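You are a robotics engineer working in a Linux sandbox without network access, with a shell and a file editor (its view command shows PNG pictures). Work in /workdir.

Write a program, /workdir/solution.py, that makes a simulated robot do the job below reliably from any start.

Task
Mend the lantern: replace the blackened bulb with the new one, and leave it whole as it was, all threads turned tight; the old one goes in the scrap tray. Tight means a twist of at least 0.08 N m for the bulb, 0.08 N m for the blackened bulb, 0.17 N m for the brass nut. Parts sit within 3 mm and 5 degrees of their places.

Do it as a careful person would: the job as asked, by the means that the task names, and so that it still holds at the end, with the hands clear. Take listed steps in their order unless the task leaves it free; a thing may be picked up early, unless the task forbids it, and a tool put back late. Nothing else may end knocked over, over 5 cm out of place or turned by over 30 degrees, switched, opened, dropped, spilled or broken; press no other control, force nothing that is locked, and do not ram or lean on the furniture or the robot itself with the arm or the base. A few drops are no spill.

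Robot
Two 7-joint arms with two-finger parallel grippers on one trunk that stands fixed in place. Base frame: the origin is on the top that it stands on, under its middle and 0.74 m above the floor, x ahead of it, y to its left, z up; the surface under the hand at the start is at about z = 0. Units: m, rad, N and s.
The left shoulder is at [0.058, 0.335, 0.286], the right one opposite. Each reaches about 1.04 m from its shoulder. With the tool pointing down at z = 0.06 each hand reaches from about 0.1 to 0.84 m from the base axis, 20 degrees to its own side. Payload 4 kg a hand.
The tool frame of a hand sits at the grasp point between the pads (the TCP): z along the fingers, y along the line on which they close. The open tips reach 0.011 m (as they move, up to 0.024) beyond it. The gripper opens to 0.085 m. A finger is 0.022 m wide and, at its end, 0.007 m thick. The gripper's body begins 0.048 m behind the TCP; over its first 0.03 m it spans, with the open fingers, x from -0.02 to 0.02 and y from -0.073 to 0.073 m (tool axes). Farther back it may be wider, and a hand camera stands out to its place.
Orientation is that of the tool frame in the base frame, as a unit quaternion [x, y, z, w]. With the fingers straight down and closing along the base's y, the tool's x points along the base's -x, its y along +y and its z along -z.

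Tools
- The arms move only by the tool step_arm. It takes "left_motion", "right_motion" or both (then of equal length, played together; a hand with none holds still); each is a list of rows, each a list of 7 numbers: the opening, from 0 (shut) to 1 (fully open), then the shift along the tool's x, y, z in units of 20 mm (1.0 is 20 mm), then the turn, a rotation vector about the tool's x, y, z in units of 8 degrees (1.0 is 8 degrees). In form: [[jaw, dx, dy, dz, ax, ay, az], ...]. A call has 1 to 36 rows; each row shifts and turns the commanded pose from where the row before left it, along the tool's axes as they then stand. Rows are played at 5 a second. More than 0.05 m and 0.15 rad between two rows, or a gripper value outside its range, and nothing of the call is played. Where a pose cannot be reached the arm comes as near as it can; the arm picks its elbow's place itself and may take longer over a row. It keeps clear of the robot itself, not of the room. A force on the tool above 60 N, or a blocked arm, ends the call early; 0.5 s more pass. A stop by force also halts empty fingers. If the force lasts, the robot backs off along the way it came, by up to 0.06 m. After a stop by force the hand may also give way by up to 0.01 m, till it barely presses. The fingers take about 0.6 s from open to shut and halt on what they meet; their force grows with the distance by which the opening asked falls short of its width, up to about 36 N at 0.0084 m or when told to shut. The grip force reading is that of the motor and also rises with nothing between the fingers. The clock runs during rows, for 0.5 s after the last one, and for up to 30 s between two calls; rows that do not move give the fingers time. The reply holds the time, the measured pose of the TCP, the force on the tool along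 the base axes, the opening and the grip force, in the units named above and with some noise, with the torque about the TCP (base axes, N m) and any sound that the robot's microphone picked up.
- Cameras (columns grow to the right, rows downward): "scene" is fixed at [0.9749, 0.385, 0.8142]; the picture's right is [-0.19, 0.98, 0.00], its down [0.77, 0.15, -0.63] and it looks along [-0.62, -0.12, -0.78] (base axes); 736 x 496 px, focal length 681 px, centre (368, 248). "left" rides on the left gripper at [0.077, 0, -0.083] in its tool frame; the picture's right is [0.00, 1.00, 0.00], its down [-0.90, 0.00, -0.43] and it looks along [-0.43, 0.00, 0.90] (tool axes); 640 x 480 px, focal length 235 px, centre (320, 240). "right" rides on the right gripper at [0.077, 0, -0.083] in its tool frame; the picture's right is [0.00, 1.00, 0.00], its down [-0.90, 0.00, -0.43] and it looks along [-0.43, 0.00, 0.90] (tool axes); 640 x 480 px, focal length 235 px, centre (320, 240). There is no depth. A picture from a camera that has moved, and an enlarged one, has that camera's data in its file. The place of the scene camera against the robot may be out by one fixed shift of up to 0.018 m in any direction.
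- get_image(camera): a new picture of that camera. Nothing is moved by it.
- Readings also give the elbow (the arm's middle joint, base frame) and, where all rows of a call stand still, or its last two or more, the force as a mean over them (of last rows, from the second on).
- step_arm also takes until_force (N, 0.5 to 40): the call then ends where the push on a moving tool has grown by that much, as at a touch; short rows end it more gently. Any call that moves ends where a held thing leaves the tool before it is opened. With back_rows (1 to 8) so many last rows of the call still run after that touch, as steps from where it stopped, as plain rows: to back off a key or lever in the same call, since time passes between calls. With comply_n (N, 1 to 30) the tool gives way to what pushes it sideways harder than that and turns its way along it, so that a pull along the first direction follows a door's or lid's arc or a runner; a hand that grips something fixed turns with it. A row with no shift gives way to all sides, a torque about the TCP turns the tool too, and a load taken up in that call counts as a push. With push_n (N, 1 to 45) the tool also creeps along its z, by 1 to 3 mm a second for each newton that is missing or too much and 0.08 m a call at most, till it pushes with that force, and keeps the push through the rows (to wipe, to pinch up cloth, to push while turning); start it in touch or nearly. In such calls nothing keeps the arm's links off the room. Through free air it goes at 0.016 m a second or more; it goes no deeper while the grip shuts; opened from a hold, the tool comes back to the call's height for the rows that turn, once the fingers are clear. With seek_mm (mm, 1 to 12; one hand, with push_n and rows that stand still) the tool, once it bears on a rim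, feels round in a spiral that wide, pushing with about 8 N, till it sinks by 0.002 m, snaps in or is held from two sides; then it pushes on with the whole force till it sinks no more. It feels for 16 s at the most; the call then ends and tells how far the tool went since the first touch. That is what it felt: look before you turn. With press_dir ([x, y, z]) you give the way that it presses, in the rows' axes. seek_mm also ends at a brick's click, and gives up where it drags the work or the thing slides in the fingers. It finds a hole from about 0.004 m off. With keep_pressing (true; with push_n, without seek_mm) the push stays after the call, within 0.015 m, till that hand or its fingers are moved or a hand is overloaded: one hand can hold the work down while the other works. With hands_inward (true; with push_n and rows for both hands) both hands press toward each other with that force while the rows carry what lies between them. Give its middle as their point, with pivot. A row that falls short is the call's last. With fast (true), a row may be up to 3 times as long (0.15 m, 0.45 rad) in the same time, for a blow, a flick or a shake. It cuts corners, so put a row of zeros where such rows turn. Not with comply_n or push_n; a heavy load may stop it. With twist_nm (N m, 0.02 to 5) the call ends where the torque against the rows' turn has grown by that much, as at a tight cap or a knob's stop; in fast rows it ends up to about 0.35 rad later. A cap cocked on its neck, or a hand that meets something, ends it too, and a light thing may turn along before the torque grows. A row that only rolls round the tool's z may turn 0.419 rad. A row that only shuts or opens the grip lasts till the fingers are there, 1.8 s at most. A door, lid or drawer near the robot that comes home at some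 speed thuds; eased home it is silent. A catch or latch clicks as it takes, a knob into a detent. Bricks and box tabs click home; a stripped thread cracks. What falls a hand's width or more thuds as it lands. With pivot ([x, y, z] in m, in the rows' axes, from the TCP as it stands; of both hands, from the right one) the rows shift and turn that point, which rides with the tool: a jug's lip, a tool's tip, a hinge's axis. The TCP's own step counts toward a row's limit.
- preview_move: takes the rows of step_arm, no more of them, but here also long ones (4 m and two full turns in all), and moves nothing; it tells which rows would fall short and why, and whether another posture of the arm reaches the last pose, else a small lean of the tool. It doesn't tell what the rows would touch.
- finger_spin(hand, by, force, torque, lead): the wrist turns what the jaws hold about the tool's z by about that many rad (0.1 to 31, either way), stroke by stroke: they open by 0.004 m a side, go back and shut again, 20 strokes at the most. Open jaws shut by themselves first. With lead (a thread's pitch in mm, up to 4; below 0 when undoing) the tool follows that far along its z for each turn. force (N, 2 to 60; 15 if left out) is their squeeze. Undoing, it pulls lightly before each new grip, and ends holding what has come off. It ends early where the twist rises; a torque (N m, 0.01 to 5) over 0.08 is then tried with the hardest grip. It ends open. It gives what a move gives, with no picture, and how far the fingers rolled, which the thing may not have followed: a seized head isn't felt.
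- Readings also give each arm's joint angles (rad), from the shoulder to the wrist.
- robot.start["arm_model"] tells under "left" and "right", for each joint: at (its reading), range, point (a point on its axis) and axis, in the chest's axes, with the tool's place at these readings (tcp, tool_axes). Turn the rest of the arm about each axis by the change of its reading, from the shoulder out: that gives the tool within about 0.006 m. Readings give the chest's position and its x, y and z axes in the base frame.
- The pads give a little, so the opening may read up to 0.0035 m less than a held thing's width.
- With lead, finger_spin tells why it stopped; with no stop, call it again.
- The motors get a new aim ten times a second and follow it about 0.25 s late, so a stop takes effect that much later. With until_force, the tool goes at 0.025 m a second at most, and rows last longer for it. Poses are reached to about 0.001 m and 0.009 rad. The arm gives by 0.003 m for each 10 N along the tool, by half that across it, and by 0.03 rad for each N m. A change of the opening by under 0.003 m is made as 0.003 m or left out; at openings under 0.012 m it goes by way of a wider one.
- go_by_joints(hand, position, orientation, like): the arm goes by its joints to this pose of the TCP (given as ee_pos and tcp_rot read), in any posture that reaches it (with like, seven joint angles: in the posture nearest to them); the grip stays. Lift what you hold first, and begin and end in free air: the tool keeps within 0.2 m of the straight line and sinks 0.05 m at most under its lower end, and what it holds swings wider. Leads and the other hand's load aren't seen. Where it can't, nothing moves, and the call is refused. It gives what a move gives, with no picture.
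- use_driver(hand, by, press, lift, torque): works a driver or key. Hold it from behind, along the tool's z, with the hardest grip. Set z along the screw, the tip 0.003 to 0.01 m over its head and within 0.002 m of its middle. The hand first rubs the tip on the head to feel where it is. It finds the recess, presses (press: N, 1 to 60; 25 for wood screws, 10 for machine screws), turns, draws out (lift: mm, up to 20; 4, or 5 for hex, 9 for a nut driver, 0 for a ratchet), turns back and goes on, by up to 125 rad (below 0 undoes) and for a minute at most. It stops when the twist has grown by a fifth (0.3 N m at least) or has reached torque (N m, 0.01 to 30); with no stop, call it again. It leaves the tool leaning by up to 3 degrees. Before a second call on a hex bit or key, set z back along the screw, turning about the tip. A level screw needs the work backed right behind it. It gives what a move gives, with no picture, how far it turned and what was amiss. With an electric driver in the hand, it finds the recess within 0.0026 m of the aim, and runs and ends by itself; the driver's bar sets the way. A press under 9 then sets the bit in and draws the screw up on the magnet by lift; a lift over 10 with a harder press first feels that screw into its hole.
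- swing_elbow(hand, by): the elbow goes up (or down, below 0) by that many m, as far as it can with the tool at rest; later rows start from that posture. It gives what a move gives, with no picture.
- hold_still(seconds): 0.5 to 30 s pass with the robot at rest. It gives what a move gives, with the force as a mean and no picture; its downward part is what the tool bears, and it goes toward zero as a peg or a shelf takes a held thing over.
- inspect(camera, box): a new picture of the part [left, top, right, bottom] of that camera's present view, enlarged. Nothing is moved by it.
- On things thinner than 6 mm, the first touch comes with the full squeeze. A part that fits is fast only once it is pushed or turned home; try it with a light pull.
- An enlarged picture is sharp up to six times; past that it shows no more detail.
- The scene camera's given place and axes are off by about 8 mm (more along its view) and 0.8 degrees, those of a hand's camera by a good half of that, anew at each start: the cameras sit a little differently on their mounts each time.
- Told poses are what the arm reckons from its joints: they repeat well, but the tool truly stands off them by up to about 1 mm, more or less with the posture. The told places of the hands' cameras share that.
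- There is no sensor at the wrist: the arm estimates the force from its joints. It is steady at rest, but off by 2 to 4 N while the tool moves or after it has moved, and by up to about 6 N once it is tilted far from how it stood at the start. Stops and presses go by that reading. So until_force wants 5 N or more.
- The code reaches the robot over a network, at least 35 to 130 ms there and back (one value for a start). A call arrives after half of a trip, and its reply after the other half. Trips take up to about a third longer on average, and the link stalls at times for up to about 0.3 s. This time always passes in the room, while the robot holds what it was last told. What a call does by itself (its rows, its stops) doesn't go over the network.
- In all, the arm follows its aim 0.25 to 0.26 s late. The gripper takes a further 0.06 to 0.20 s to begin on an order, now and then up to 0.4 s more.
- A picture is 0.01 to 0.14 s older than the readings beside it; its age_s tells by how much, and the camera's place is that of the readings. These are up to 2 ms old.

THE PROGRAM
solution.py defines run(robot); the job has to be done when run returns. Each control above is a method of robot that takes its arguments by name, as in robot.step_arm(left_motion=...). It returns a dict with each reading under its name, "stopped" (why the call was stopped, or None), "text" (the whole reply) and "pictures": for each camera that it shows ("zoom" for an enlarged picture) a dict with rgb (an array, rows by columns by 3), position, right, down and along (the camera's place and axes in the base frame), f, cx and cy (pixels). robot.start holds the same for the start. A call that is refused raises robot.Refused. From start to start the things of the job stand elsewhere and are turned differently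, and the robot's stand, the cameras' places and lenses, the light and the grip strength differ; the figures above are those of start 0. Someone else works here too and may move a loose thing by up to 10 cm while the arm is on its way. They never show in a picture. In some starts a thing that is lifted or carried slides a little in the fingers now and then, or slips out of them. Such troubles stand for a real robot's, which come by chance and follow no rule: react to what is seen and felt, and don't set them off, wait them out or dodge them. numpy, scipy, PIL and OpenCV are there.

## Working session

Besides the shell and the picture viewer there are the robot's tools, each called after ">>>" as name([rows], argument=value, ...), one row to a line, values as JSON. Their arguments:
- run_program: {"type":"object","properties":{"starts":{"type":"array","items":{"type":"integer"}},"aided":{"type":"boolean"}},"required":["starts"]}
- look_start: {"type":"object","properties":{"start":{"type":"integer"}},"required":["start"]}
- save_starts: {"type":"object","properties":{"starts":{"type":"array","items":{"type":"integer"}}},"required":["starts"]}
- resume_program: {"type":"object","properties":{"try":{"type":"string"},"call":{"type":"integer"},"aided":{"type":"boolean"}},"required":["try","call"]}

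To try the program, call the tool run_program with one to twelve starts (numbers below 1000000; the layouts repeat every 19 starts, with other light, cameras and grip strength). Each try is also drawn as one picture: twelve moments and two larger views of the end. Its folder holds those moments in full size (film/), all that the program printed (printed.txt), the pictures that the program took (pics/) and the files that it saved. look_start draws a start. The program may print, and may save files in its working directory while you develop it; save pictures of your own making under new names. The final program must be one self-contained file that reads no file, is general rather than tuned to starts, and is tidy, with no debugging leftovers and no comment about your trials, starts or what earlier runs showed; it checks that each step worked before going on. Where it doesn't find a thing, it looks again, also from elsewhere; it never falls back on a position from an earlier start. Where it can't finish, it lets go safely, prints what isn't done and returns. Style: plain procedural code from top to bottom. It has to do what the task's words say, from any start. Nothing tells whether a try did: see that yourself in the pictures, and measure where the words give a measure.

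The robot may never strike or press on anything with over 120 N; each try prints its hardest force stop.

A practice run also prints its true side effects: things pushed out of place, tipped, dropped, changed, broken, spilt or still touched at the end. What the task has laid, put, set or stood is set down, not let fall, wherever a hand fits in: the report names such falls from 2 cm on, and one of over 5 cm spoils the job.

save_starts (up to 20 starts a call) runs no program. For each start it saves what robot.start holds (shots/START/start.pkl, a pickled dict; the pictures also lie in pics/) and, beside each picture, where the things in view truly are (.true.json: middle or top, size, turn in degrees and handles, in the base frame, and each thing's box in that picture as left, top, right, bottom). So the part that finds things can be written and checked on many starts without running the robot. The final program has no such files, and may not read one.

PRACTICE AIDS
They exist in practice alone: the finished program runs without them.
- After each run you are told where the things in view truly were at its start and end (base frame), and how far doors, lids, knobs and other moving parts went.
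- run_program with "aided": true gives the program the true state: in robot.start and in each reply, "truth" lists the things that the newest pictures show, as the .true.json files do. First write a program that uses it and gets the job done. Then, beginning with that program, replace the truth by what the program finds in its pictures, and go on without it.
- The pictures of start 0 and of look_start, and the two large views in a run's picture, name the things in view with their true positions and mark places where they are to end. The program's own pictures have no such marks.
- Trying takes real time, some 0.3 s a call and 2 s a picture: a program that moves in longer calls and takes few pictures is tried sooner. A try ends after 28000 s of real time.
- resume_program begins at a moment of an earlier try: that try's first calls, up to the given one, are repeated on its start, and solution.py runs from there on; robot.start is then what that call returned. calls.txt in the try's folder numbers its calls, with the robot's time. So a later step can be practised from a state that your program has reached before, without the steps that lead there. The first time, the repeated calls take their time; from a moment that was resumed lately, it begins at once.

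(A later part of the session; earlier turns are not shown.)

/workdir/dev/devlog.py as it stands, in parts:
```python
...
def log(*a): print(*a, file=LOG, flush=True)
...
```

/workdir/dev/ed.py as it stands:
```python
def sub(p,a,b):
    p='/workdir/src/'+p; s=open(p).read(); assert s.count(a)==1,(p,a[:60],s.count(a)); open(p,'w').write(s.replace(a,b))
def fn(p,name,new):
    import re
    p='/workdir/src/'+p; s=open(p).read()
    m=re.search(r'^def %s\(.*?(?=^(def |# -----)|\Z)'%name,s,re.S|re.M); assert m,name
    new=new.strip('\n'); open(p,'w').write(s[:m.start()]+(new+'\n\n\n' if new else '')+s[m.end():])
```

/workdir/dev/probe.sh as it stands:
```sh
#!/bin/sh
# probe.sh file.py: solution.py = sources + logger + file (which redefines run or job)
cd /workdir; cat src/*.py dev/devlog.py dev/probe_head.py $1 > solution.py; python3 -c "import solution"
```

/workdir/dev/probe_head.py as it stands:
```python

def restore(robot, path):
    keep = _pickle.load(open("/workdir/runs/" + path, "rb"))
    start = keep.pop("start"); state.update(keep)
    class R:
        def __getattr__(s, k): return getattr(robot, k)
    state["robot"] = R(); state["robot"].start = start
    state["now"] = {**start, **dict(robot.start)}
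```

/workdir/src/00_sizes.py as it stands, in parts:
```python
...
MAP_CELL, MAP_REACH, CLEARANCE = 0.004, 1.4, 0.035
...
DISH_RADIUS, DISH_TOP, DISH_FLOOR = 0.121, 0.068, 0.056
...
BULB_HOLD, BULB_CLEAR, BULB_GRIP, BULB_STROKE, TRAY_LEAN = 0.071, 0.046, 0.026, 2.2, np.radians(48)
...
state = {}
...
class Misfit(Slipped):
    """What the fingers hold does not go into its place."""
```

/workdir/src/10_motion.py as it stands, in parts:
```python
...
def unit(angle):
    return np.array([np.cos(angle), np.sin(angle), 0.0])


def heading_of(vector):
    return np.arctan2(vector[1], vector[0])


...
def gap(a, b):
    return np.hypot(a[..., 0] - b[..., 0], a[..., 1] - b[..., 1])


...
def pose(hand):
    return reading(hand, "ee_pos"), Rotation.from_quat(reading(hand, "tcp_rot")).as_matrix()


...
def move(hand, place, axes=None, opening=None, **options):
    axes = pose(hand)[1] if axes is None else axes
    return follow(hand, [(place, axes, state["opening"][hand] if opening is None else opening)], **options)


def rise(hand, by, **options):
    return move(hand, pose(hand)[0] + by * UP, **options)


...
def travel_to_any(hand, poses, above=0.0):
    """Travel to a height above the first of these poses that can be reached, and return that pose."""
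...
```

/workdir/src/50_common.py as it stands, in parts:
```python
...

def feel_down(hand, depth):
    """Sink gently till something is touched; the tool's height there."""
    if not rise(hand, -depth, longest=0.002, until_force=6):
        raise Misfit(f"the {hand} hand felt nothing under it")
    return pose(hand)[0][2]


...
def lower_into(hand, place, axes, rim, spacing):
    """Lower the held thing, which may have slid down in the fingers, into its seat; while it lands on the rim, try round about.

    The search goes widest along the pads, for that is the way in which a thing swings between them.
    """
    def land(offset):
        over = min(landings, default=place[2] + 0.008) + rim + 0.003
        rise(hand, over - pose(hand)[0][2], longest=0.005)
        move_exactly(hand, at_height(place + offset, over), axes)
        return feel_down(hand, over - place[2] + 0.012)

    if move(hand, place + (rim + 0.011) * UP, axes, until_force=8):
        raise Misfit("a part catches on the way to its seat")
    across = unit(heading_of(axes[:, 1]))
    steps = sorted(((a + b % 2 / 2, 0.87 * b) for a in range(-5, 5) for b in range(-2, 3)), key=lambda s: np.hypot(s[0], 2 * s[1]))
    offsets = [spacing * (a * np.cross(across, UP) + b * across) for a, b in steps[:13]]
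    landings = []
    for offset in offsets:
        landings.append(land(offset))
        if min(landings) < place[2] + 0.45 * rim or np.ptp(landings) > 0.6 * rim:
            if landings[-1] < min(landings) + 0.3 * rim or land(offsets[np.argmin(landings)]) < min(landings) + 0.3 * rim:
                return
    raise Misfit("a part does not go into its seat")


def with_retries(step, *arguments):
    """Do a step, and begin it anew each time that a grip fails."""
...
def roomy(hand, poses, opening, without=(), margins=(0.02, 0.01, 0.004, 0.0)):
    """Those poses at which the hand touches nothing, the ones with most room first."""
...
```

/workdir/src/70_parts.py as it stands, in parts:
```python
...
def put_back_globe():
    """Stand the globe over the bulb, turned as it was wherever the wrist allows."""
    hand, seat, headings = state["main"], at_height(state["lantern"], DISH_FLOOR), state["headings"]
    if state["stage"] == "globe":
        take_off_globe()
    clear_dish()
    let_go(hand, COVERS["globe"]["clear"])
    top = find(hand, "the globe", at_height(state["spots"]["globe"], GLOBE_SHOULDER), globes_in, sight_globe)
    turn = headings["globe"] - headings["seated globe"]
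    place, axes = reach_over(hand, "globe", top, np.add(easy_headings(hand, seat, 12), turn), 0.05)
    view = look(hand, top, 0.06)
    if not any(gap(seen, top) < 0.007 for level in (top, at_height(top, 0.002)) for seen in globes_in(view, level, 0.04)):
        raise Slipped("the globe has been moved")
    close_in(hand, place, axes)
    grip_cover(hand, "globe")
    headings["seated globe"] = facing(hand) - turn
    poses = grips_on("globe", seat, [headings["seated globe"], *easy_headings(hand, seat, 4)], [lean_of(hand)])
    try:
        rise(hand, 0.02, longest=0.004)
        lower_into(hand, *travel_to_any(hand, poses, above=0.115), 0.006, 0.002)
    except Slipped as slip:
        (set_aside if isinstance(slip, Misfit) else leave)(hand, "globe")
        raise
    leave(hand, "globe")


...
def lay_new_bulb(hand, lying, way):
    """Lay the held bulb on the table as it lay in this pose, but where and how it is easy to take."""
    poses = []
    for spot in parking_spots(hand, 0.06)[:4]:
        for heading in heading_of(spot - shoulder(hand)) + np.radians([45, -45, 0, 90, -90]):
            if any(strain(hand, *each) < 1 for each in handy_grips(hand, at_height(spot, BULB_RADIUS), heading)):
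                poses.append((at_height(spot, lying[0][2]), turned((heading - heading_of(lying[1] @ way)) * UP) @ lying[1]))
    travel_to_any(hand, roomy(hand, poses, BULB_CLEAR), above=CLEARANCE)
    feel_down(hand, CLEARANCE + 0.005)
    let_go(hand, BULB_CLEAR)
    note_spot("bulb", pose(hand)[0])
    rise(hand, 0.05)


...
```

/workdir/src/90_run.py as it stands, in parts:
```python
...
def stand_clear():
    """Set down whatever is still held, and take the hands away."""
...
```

View /tmp/m.png

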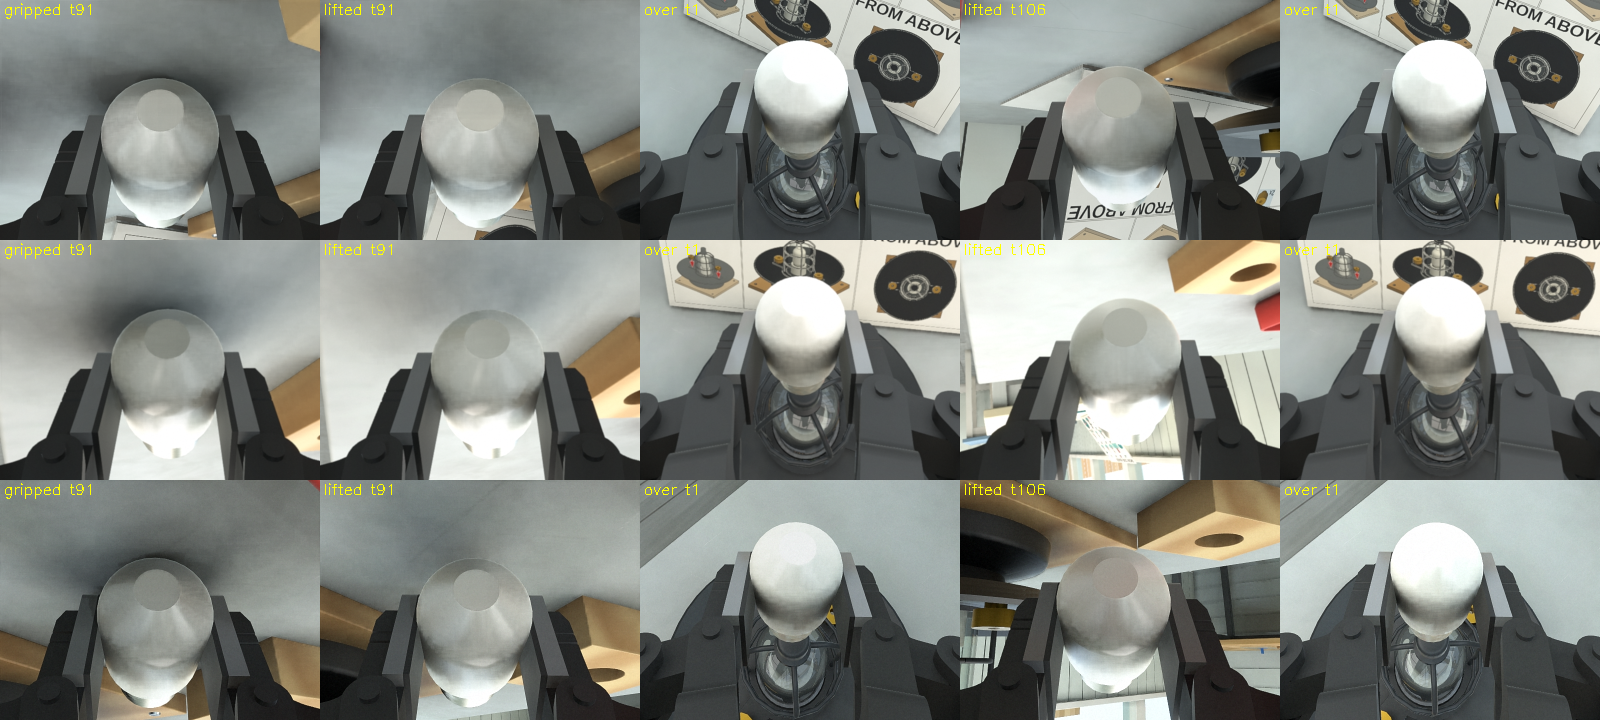

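```bash
cd /workdir; python3 - <<'E'
import re,glob,numpy as np
R={'stand_new_bulb':(16,[]),'put_back_globe':(6,[]),'put_back_cage':(12,[])}
for f in sorted(glob.glob('runs/0[2-4]*/log.txt')):
    if int(f[5:8])<26: continue
    L=open(f).read().split('\n'); cur=None
    for l in L:
        m=re.match(r'\d+ lower_into<(\w+)\S* [lr] t\d+ (\S+) (\S+) (\S+)',l)
        if m and m[1] in R: cur=[m[1],float(m[4])-R[m[1]][0]-11,[]]; continue
        m=re.match(r'\d+ feel_down<land\S* [lr] t\d+ (\S+) (\S+) (\S+)',l)
        if m and cur: cur[2].append(float(m[3])-cur[1]); continue
        if cur and cur[2] and re.match(r'\d+ set_opening<let_go',l): R[cur[0]][1].append((cur[2][-1],len(cur[2]),f[5:-8])); cur=None
        if cur and ('set_aside' in l or 'lay_new' in l): cur=None
for k,(r,v) in R.items():
    v.sort(); z=np.array([x[0] for x in v]); print(k,len(v),np.percentile(z,[5,50,95]).round(1),[(round(a,1),b,c) for a,b,c in v[:4]+v[-4:]])
E
```

```text
stand_new_bulb 81 [-1.9 -0.3  1. ] [(-10.0, 1, '046_start167'), (-3.0, 1, '030_start82'), (-2.1, 1, '029_start70'), (-1.9, 1, '033_start89'), (1.6, 1, '032_start99'), (1.9, 1, '031_start85'), (4.3, 1, '034_start122'), (5.4, 1, '046_start166')]
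put_back_globe 75 [-0.9 -0.   2.8] [(-1.4, 1, '032_start90'), (-1.1, 1, '031_start83'), (-0.9, 1, '026_start46'), (-0.9, 1, '026_start53'), (4.1, 4, '029_start65'), (5.4, 3, '030_start69'), (6.0, 3, '031_start88'), (6.6, 3, '032_start98')]
put_back_cage 75 [-0.6  0.2  1.1] [(-1.1, 1, '045_start161'), (-0.8, 1, '046_start171'), (-0.8, 2, '030_start72'), (-0.7, 1, '030_start69'), (1.2, 1, '032_start114'), (1.4, 1, '032_start98'), (1.4, 1, '046_start168'), (3.8, 1, '029_start70')]
```

```bash
cd /workdir; python3 - <<'E'
import re,glob,numpy as np
v=[]
for f in sorted(glob.glob('runs/0*/log.txt')):
    t=None
    for l in open(f):
        m=re.search(r'\{bulb \[[^\]]*\] y-?\d+ t(\d+)',l)
        if m: t=int(m[1])
        if re.match(r'\d+ lower_into<stand_new',l) and t is not None: v.append((t,f[5:-8]))
v.sort(); print(len(v),v[-12:])
E
grep -h "slid in the fingers" runs/*/printed.txt | wc -l; cut -c1-230 runs/046_start166/log.txt | sed -n '/## fit_new_bulb/,/spin_bulb/p' | tail -14
```

```text
103 [(2, '030_start62'), (2, '030_start69'), (2, '030_start72'), (2, '032_start85'), (2, '032_start98'), (2, '033_start6'), (2, '034_start83'), (2, '046_start164'), (3, '029_start67'), (6, '021_start15'), (69, '046_start167'), (178, '021_start1')]
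2
288 close_in<pick_new_bulb<stand_new_bulb r t665 395.1 -515.9 70.0 y-166 l30 F[-2  1 -1] M0.07 w46.1/0 e3
289 close_in<pick_new_bulb<stand_new_bulb r t667 394.7 -516.3 29.0 y-166 l30 F[-1  0  1] M0.11 w46.1/0 e3
290 set_opening<grip<pick_new_bulb r t668 394.6 -516.2 29.1 y-166 l30 F[-1  1  1] M0.12 w32.3/26 e3 {bulb [ 377 -520   16] y101 t91 hand[-8.9 -0.5 20.4]}
  = pick_new_bulb ([-0.0428  0.      0.0395], [ 0.863  -0.     -0.5051])
291 stand_new_bulb<fit_new_bulb r t670 394.6 -516.1 49.2 y-166 l30 F[-2  0 -3] M-0.15 w32.3/26 e3 {bulb [ 377 -521   36] y101 t91 hand[-9.1  0.6 20.6]}
293 try_travel<travel_to_any<stand_new_bulb r t671 394.4 -516.1 69.2 y-166 l30 F[ 0  0 -1] M-0.13 w32.3/26 e3 q[-0.2  0.8  0.1  1.6  0.2  1.2  0.4] {bulb [ 377 -521   56] y101 t91 hand[-8.9  0.6 20.5]}
294 try_travel<travel_to_any<stand_new_bulb r t675 249.8 -401.1 185.0 y-78 l59 F[ 0 -3 -2] M0.15 w32.3/26 e-22 q[-1.3  0.8 -0.6  2.  -0.2  1.4  2.6] {bulb [ 247 -388  161] y-105 t1 hand[-13.8  -0.1  23.7]}
295 try_travel<travel_to_any<stand_new_bulb r t676 249.7 -401.4 171.3 y-77 l60 F[-2 -2 -2] M-0.12 w32.3/26 e-23 q[-1.3  0.8 -0.5  2.  -0.2  1.4  2.6] {bulb [ 247 -388  147] y-105 t1 hand[-14.2   0.3  24. ]}
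296 lower_into<stand_new_bulb<fit_new_bulb r t677 249.3 -401.4 154.1 y-78 l59 F[-2 -4  0] M-0.13 w32.3/25 e-23 {bulb [ 247 -388  130] y-105 t1 hand[-13.8   0.7  24. ]}
297 land<lower_into<stand_new_bulb r t678 249.4 -401.7 154.2 y-78 l59 F[-2 -4  0] M-0.13 w32.3/26 e-23 {bulb [ 247 -388  130] y-105 t2 hand[-13.7   0.6  24.3]}
298 feel_down<land<lower_into r t681 250.1 -402.2 132.5 y-78 l59 F[-1 -3  0] M0.03 w32.3/21 e-23 !row 13 (right hand): force {bulb [ 247 -389  108] y-106 t0 hand[-14.2  -0.2  24.1]}
299 set_opening<let_go<stand_new_bulb r t682 249.6 -401.5 132.5 y-78 l59 F[-2 -2  0] M-0.07 w46.4/0 e-23
300 stand_new_bulb<fit_new_bulb r t683 249.0 -402.2 202.3 y-78 l59 F[-3 -2 -3] M-0.10 w46.4/0 e-22
301 set_opening<let_go<spin_bulb r t684 249.0 -402.1 202.0 y-78 l59 F[-2 -2 -3] M-0.08 w50.4/0 e-22
```

```bash
cd /workdir; python3 - <<'E'
import sys; sys.path.insert(0,'dev')
from ed import *
sub('50_common.py','''def feel_down(hand, depth):''','''def lift_off_table(hand):
    """Lift the held thing a little, and draw it out from under the dish's rim."""
    rise(hand, 0.028, longest=0.004)
    place, axes = pose(hand)
    under = DISH_RADIUS + 0.008 - gap(place + state["load"][hand][0] @ axes.T, state["lantern"]).min()
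    if under > 0:
        move(hand, place + under * unit(heading_of(place - state["lantern"])), longest=0.01)


def feel_down(hand, depth):''')
sub('50_common.py','''        landings.append(land(offset))
''','''        landings.append(land(offset))
        if landings[-1] < place[2] - 0.005:
            raise Misfit("a part has swung in the fingers")
''')
s=open('src/70_parts.py').read(); print(s.count('rise(hand, 0.02, longest=0.004)')); open('src/70_parts.py','w').write(s.replace('rise(hand, 0.02, longest=0.004)','lift_off_table(hand)'))
sub('70_parts.py','''    """Lay the held bulb on the table as it lay in this pose, but where and how it is easy to take."""''','''    """Lay the held bulb on the table as it lay in this pose, but where it is easy to take; if it hangs, its foot trails."""''')
sub('70_parts.py','''    travel_to_any(hand, roomy(hand, poses, BULB_CLEAR), above=CLEARANCE)
    feel_down(hand, CLEARANCE + 0.005)
''','''    place, axes = travel_to_any(hand, roomy(hand, poses, BULB_CLEAR), above=CLEARANCE + 0.01)
    hanging = feel_down(hand, CLEARANCE + 0.015) - place[2]
    if hanging > 0.005:
        move(hand, place + hanging * axes @ way, longest=0.002, until_force=25)
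''')
E
grep -n "7[01][0-9]\.[0-9] s" runs/046_start167/calls.txt | head -24; ls runs/046_start167/*.pkl
```

```text
3
302:302 700.7 s step_arm
303:303 700.8 s inspect
304:304 701.6 s step_arm
305:305 703.8 s step_arm
306:306 704.8 s step_arm
307:307 706.4 s step_arm
308:308 706.5 s preview_move
309:309 707.7 s step_arm
310:310 713.5 s step_arm
311:311 714.3 s step_arm
312:312 715.6 s step_arm
313:313 716.4 s step_arm
runs/046_start167/state_000_prepare.pkl
runs/046_start167/state_035_take_off_nut.pkl
runs/046_start167/state_119_take_off_nut.pkl
runs/046_start167/state_185_take_off_cage.pkl
runs/046_start167/state_202_take_off_globe.pkl
runs/046_start167/state_217_scrap_old_bulb.pkl
runs/046_start167/state_273_fit_new_bulb.pkl
runs/046_start167/state_285_fit_new_bulb.pkl
runs/046_start167/state_326_fit_new_bulb.pkl
```

```bash
cd /workdir; cat > /tmp/p167.py <<'E'

def run(robot):
    restore(robot, "046_start167/state_285_fit_new_bulb.pkl")
    with_retries(fit_new_bulb)
    stand_clear()
E
dev/probe.sh /tmp/p167.py
```

```text
(no output)
```

>>> resume_program(try="046_start167", call=285, aided=true)

```text
start 167: the program ran to its end; ended at 867 s after 80 calls; force stops 0; side effects: none; picture: runs/048_start167/film.png
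truly, at the start (base frame, m): glass globe middle [0.247, -0.389, 0.103], turned -45.0 degrees; wire cage middle [0.247, -0.389, 0.12], turned -45.0 degrees; bulb middle [0.203, -0.575, 0.016], turned -179.0 degrees; brass nut middle [0.201, -0.342, 0.067], turned -45.0 degrees; brass nut middle [0.294, -0.436, 0.067], turned -45.0 degrees; blackened bulb middle [0.247, -0.389, 0.098], turned -45.0 degrees; scrap tray top [0.443, -0.472, 0.004], turned 134.0 degrees; scrap tray middle [0.443, -0.472, 0.015], turned -46.0 degrees; bulb block middle [0.399, -0.633, 0.012], turned -55.0 degrees; leaflet middle [0.487, -0.21, 0.133], turned -54.0 degrees
truly, at the end (base frame, m): glass globe middle [0.132, -0.035, 0.047], turned 48.0 degrees; wire cage middle [0.578, -0.647, 0.064], turned -121.0 degrees; bulb middle [0.247, -0.389, 0.098], turned -91.0 degrees; brass nut middle [0.238, -0.315, 0.064], turned 38.0 degrees; brass nut middle [0.256, -0.461, 0.064], turned 154.0 degrees; blackened bulb middle [0.434, -0.473, 0.021], turned 131.0 degrees; scrap tray top [0.443, -0.472, 0.004], turned 134.0 degrees; scrap tray middle [0.443, -0.472, 0.015], turned -46.0 degrees; bulb block middle [0.399, -0.633, 0.012], turned -55.0 degrees; leaflet middle [0.487, -0.21, 0.133], turned -54.0 degrees
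```

```bash
cd /workdir; cat > /tmp/p167b.py <<'E'

_lift = lift_off_table
def lift_off_table(hand):
    global lift_off_table
    lift_off_table = _lift
    rise(hand, 0.02, longest=0.004)

def run(robot):
    restore(robot, "046_start167/state_285_fit_new_bulb.pkl")
    with_retries(fit_new_bulb)
    stand_clear()
E
dev/probe.sh /tmp/p167b.py
```

```text
(no output)
```

>>> resume_program(try="046_start167", call=285, aided=true)

```text
start 167: the program ran to its end; ended at 918 s after 113 calls; force stops 0; side effects: none; picture: runs/049_start167/film.png
truly, at the start (base frame, m): glass globe middle [0.247, -0.389, 0.103], turned -45.0 degrees; wire cage middle [0.247, -0.389, 0.12], turned -45.0 degrees; bulb middle [0.203, -0.575, 0.016], turned -179.0 degrees; brass nut middle [0.201, -0.342, 0.067], turned -45.0 degrees; brass nut middle [0.294, -0.436, 0.067], turned -45.0 degrees; blackened bulb middle [0.247, -0.389, 0.098], turned -45.0 degrees; scrap tray top [0.443, -0.472, 0.004], turned 134.0 degrees; scrap tray middle [0.443, -0.472, 0.015], turned -46.0 degrees; bulb block middle [0.399, -0.633, 0.012], turned -55.0 degrees; leaflet middle [0.487, -0.21, 0.133], turned -54.0 degrees
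truly, at the end (base frame, m): glass globe middle [0.132, -0.035, 0.047], turned 48.0 degrees; wire cage middle [0.578, -0.647, 0.064], turned -121.0 degrees; bulb middle [0.247, -0.389, 0.098], turned -100.0 degrees; brass nut middle [0.238, -0.315, 0.064], turned 38.0 degrees; brass nut middle [0.256, -0.461, 0.064], turned 154.0 degrees; blackened bulb middle [0.434, -0.473, 0.021], turned 131.0 degrees; scrap tray top [0.443, -0.472, 0.004], turned 134.0 degrees; scrap tray middle [0.443, -0.472, 0.015], turned -46.0 degrees; bulb block middle [0.399, -0.633, 0.012], turned -55.0 degrees; leaflet middle [0.487, -0.21, 0.133], turned -54.0 degrees
Trying again: the right hand felt nothing under it.
```

```bash
cd /workdir; cut -c1-210 runs/048_start167/log.txt | grep -A7 "= pick_new_bulb" | head -10; echo ....; cut -c1-230 runs/049_start167/log.txt | grep -v "no reach" | grep -A17 "= pick_new_bulb" | head -19
```

```text
  = pick_new_bulb ([-0.0428  0.      0.043 ], [ 0.8649 -0.     -0.502 ])
304 lift_off_table<stand_new_bulb<fit_new_bulb r t700 160.5 -520.7 60.0 y89 l32 F[ 2  1 -2] M0.16 w32.4/31 e1 {bulb [ 164 -501   44] y-13 t91 hand[-9.1  0.8 23.9]}
305 lift_off_table<stand_new_bulb<fit_new_bulb r t702 142.7 -546.9 59.9 y88 l32 F[0 3 0] M0.10 w32.4/32 e2 {bulb [ 147 -528   44] y-14 t91 hand[-8.4 -0.  23.6]}
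307 try_travel<travel_to_any<stand_new_bulb r t703 142.2 -546.9 132.0 y89 l32 F[0 2 0] M-0.05 w32.4/31 e2 q[-1.4  0.5  0.1  2.1 -0.3  1.1  0.1] {bulb [ 146 -528  116] y-13 t91 hand[-8.4  0.4 23.6]}
308 try_travel<travel_to_any<stand_new_bulb r t709 251.4 -403.6 184.8 y-78 l59 F[0 1 0] M0.15 w32.4/32 e-41 q[-1.5  0.9 -0.9  1.9  0.   1.4  2.3] {bulb [ 248 -388  165] y-93 t2 hand[-8.9 -0.  23.8]}
309 try_travel<travel_to_any<stand_new_bulb r t710 250.7 -404.3 173.3 y-77 l60 F[0 1 1] M0.29 w32.4/32 e-42 q[-1.5  1.  -0.9  1.9  0.   1.4  2.3] {bulb [ 247 -389  154] y-92 t1 hand[-8.9 -0.1 23.3]}
310 lower_into<stand_new_bulb<fit_new_bulb r t711 250.6 -403.2 156.0 y-78 l60 F[0 2 1] M0.09 w32.4/32 e-42 {bulb [ 247 -388  136] y-93 t1 hand[-9.4 -0.3 23.6]}
311 land<lower_into<stand_new_bulb r t712 250.7 -403.2 156.1 y-78 l60 F[0 2 1] M0.07 w32.4/32 e-42
....
  = pick_new_bulb ([-0.0437  0.      0.0422], [ 0.8664 -0.     -0.4993])
304 lift_off_table<stand_new_bulb<fit_new_bulb r t699 160.0 -521.3 51.4 y89 l31 F[ 0  2 -3] M-0.08 w32.4/32 e1 {bulb [ 164 -501   36] y-14 t91 hand[-10.1   0.1  23.7]}
306 try_travel<travel_to_any<stand_new_bulb r t701 161.0 -520.2 137.1 y89 l31 F[-1  1 -1] M-0.11 w32.4/31 e2 q[-1.4  0.4  0.1  2.2 -0.3  1.1  0.1] {bulb [ 166 -504  115] y78 t24 hand[-3.3 -0.1 27.7]}
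307 try_travel<travel_to_any<stand_new_bulb r t706 249.7 -404.1 186.8 y-77 l60 F[-1  0  0] M0.00 w32.4/31 e-41 q[-1.5  0.9 -0.9  1.9 -0.   1.4  2.3] {bulb [ 245 -382  171] y-104 t68 hand[-2.5  0.2 27.5]}
308 try_travel<travel_to_any<stand_new_bulb r t707 250.4 -402.6 174.4 y-77 l60 F[1 2 2] M0.34 w32.4/31 e-41 q[-1.5  0.9 -0.9  1.9  0.   1.4  2.3] {bulb [ 245 -380  158] y-104 t67 hand[-2.5 -0.4 28.3]}
309 lower_into<stand_new_bulb<fit_new_bulb r t708 249.7 -402.3 155.7 y-78 l60 F[0 2 1] M0.46 w32.4/32 e-41 {bulb [ 245 -381  139] y-105 t67 hand[-3.4  0.1 27.3]}
310 land<lower_into<stand_new_bulb r t709 249.8 -402.3 155.8 y-78 l60 F[0 2 1] M0.46 w32.4/31 e-41
311 move_exactly<land<lower_into r t710 250.0 -403.6 155.8 y-77 l60 F[-1  3  1] M0.20 w32.4/31 e-42 {bulb [ 245 -381  139] y-104 t68 hand[-3.1 -0.  28.4]}
312 move_exactly<land<lower_into r t711 250.1 -403.5 156.5 y-77 l60 F[-1  3  1] M0.02 w32.4/31 e-41 {bulb [ 245 -381  140] y-104 t68 hand[-2.9 -0.1 28.2]}
313 move_exactly<land<lower_into r t712 250.7 -402.4 155.4 y-78 l60 F[-1  2  1] M0.07 w32.4/31 e-41 {bulb [ 246 -380  139] y-105 t67 hand[-2.6  0.3 28. ]}
314 feel_down<land<lower_into r t716 250.7 -401.7 117.3 y-78 l60 F[1 4 2] M0.27 w32.4/31 e-42 {bulb [ 246 -380  101] y-105 t67 hand[-3.   0.2 27.4]}
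315 keep_elbow_up<mind_posture<travel_to_any r t719 250.8 -402.4 117.6 y-78 l60 F[-1  4  5] M0.11 w32.4/31 e-14 q[-1.1  0.9 -0.3  2.  -0.2  1.3  2.8] !right hand out of reach, approached as far as the arm can: row 1
317 try_travel<travel_to_any<lay_new_bulb r t720 250.9 -402.7 186.5 y-78 l60 F[2 2 2] M0.23 w32.4/31 e-13 q[-1.2  0.7 -0.3  1.9 -0.3  1.5  2.7] {bulb [ 246 -381  170] y-105 t67 hand[-3.   0.  27.5]}
318 try_travel<travel_to_any<lay_new_bulb r t726 442.4 -779.8 74.4 y88 l31 F[0 1 0] M-0.08 w32.4/31 e26 q[-0.9  1.2  0.5  0.8 -0.8  1.7 -0.3] {bulb [ 448 -764   52] y78 t24 hand[-2.7 -0.3 27.8]}
319 feel_down<lay_new_bulb<stand_new_bulb r t728 442.3 -780.3 60.8 y88 l31 F[2 1 2] M0.24 w32.4/31 e26 !row 10 (right hand): force {bulb [ 447 -765   38] y78 t24 hand[-2.1  0.6 27.8]}
320 lay_new_bulb<stand_new_bulb<fit_new_bulb r t733 442.5 -808.3 36.4 y88 l32 F[3 2 7] M-0.05 w32.4/32 e25 {bulb [ 447 -789   19] y85 t79 hand[-8.   0.4 25.1]}
321 set_opening<let_go<lay_new_bulb r t734 442.5 -808.2 36.1 y88 l32 F[0 2 2] M0.05 w46.0/0 e25 {bulb [ 453 -794   17] y-9 t91 hand[-2.6 -5.6 25.3]}
322 lay_new_bulb<stand_new_bulb<fit_new_bulb r t735 441.0 -808.6 82.0 y88 l31 F[ 0  3 -2] M-0.13 w46.0/0 e25
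--
```

```bash
cd /workdir && cat dev/build.sh && wc -l src/* && ls old runs | tail -80
```

```text
#!/bin/sh
cd /workdir; cat src/*.py > solution.py; [ "$1" = final ] || cat dev/devlog.py >> solution.py; python3 -m pyflakes solution.py 2>/dev/null; python3 -c "import solution"; wc -l solution.py
   63 src/00_sizes.py
  301 src/10_motion.py
  121 src/20_pictures.py
  229 src/30_finders.py
  291 src/50_common.py
  282 src/60_nuts.py
  400 src/70_parts.py
   39 src/90_run.py
 1726 total
031_start86
031_start87
031_start88
031_start95
032_start114
032_start85
032_start89
032_start90
032_start91
032_start92
032_start93
032_start94
032_start96
032_start97
032_start98
032_start99
033_start114
033_start6
033_start89
033_start99
034_start121
034_start122
034_start133
034_start83
034_start94
034_start99
035_start94
036_start140
036_start141
036_start142
036_start143
036_start144
036_start145
036_start146
036_start147
036_start148
036_start149
036_start150
036_start151
037_start152
037_start153
037_start154
037_start155
037_start156
037_start157
037_start158
037_start159
037_start160
037_start161
037_start162
037_start163
038_start157
038_start159
038_start160
038_start161
039_start159
040_start159
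041_start161
042_start161
043_start161
044_start161
045_start161
046_start164
046_start165
046_start166
046_start167
046_start168
046_start169
046_start170
046_start171
046_start172
046_start173
046_start174
046_start175
047_start116
047_start168
047_start171
047_start173
048_start167
049_start167
```

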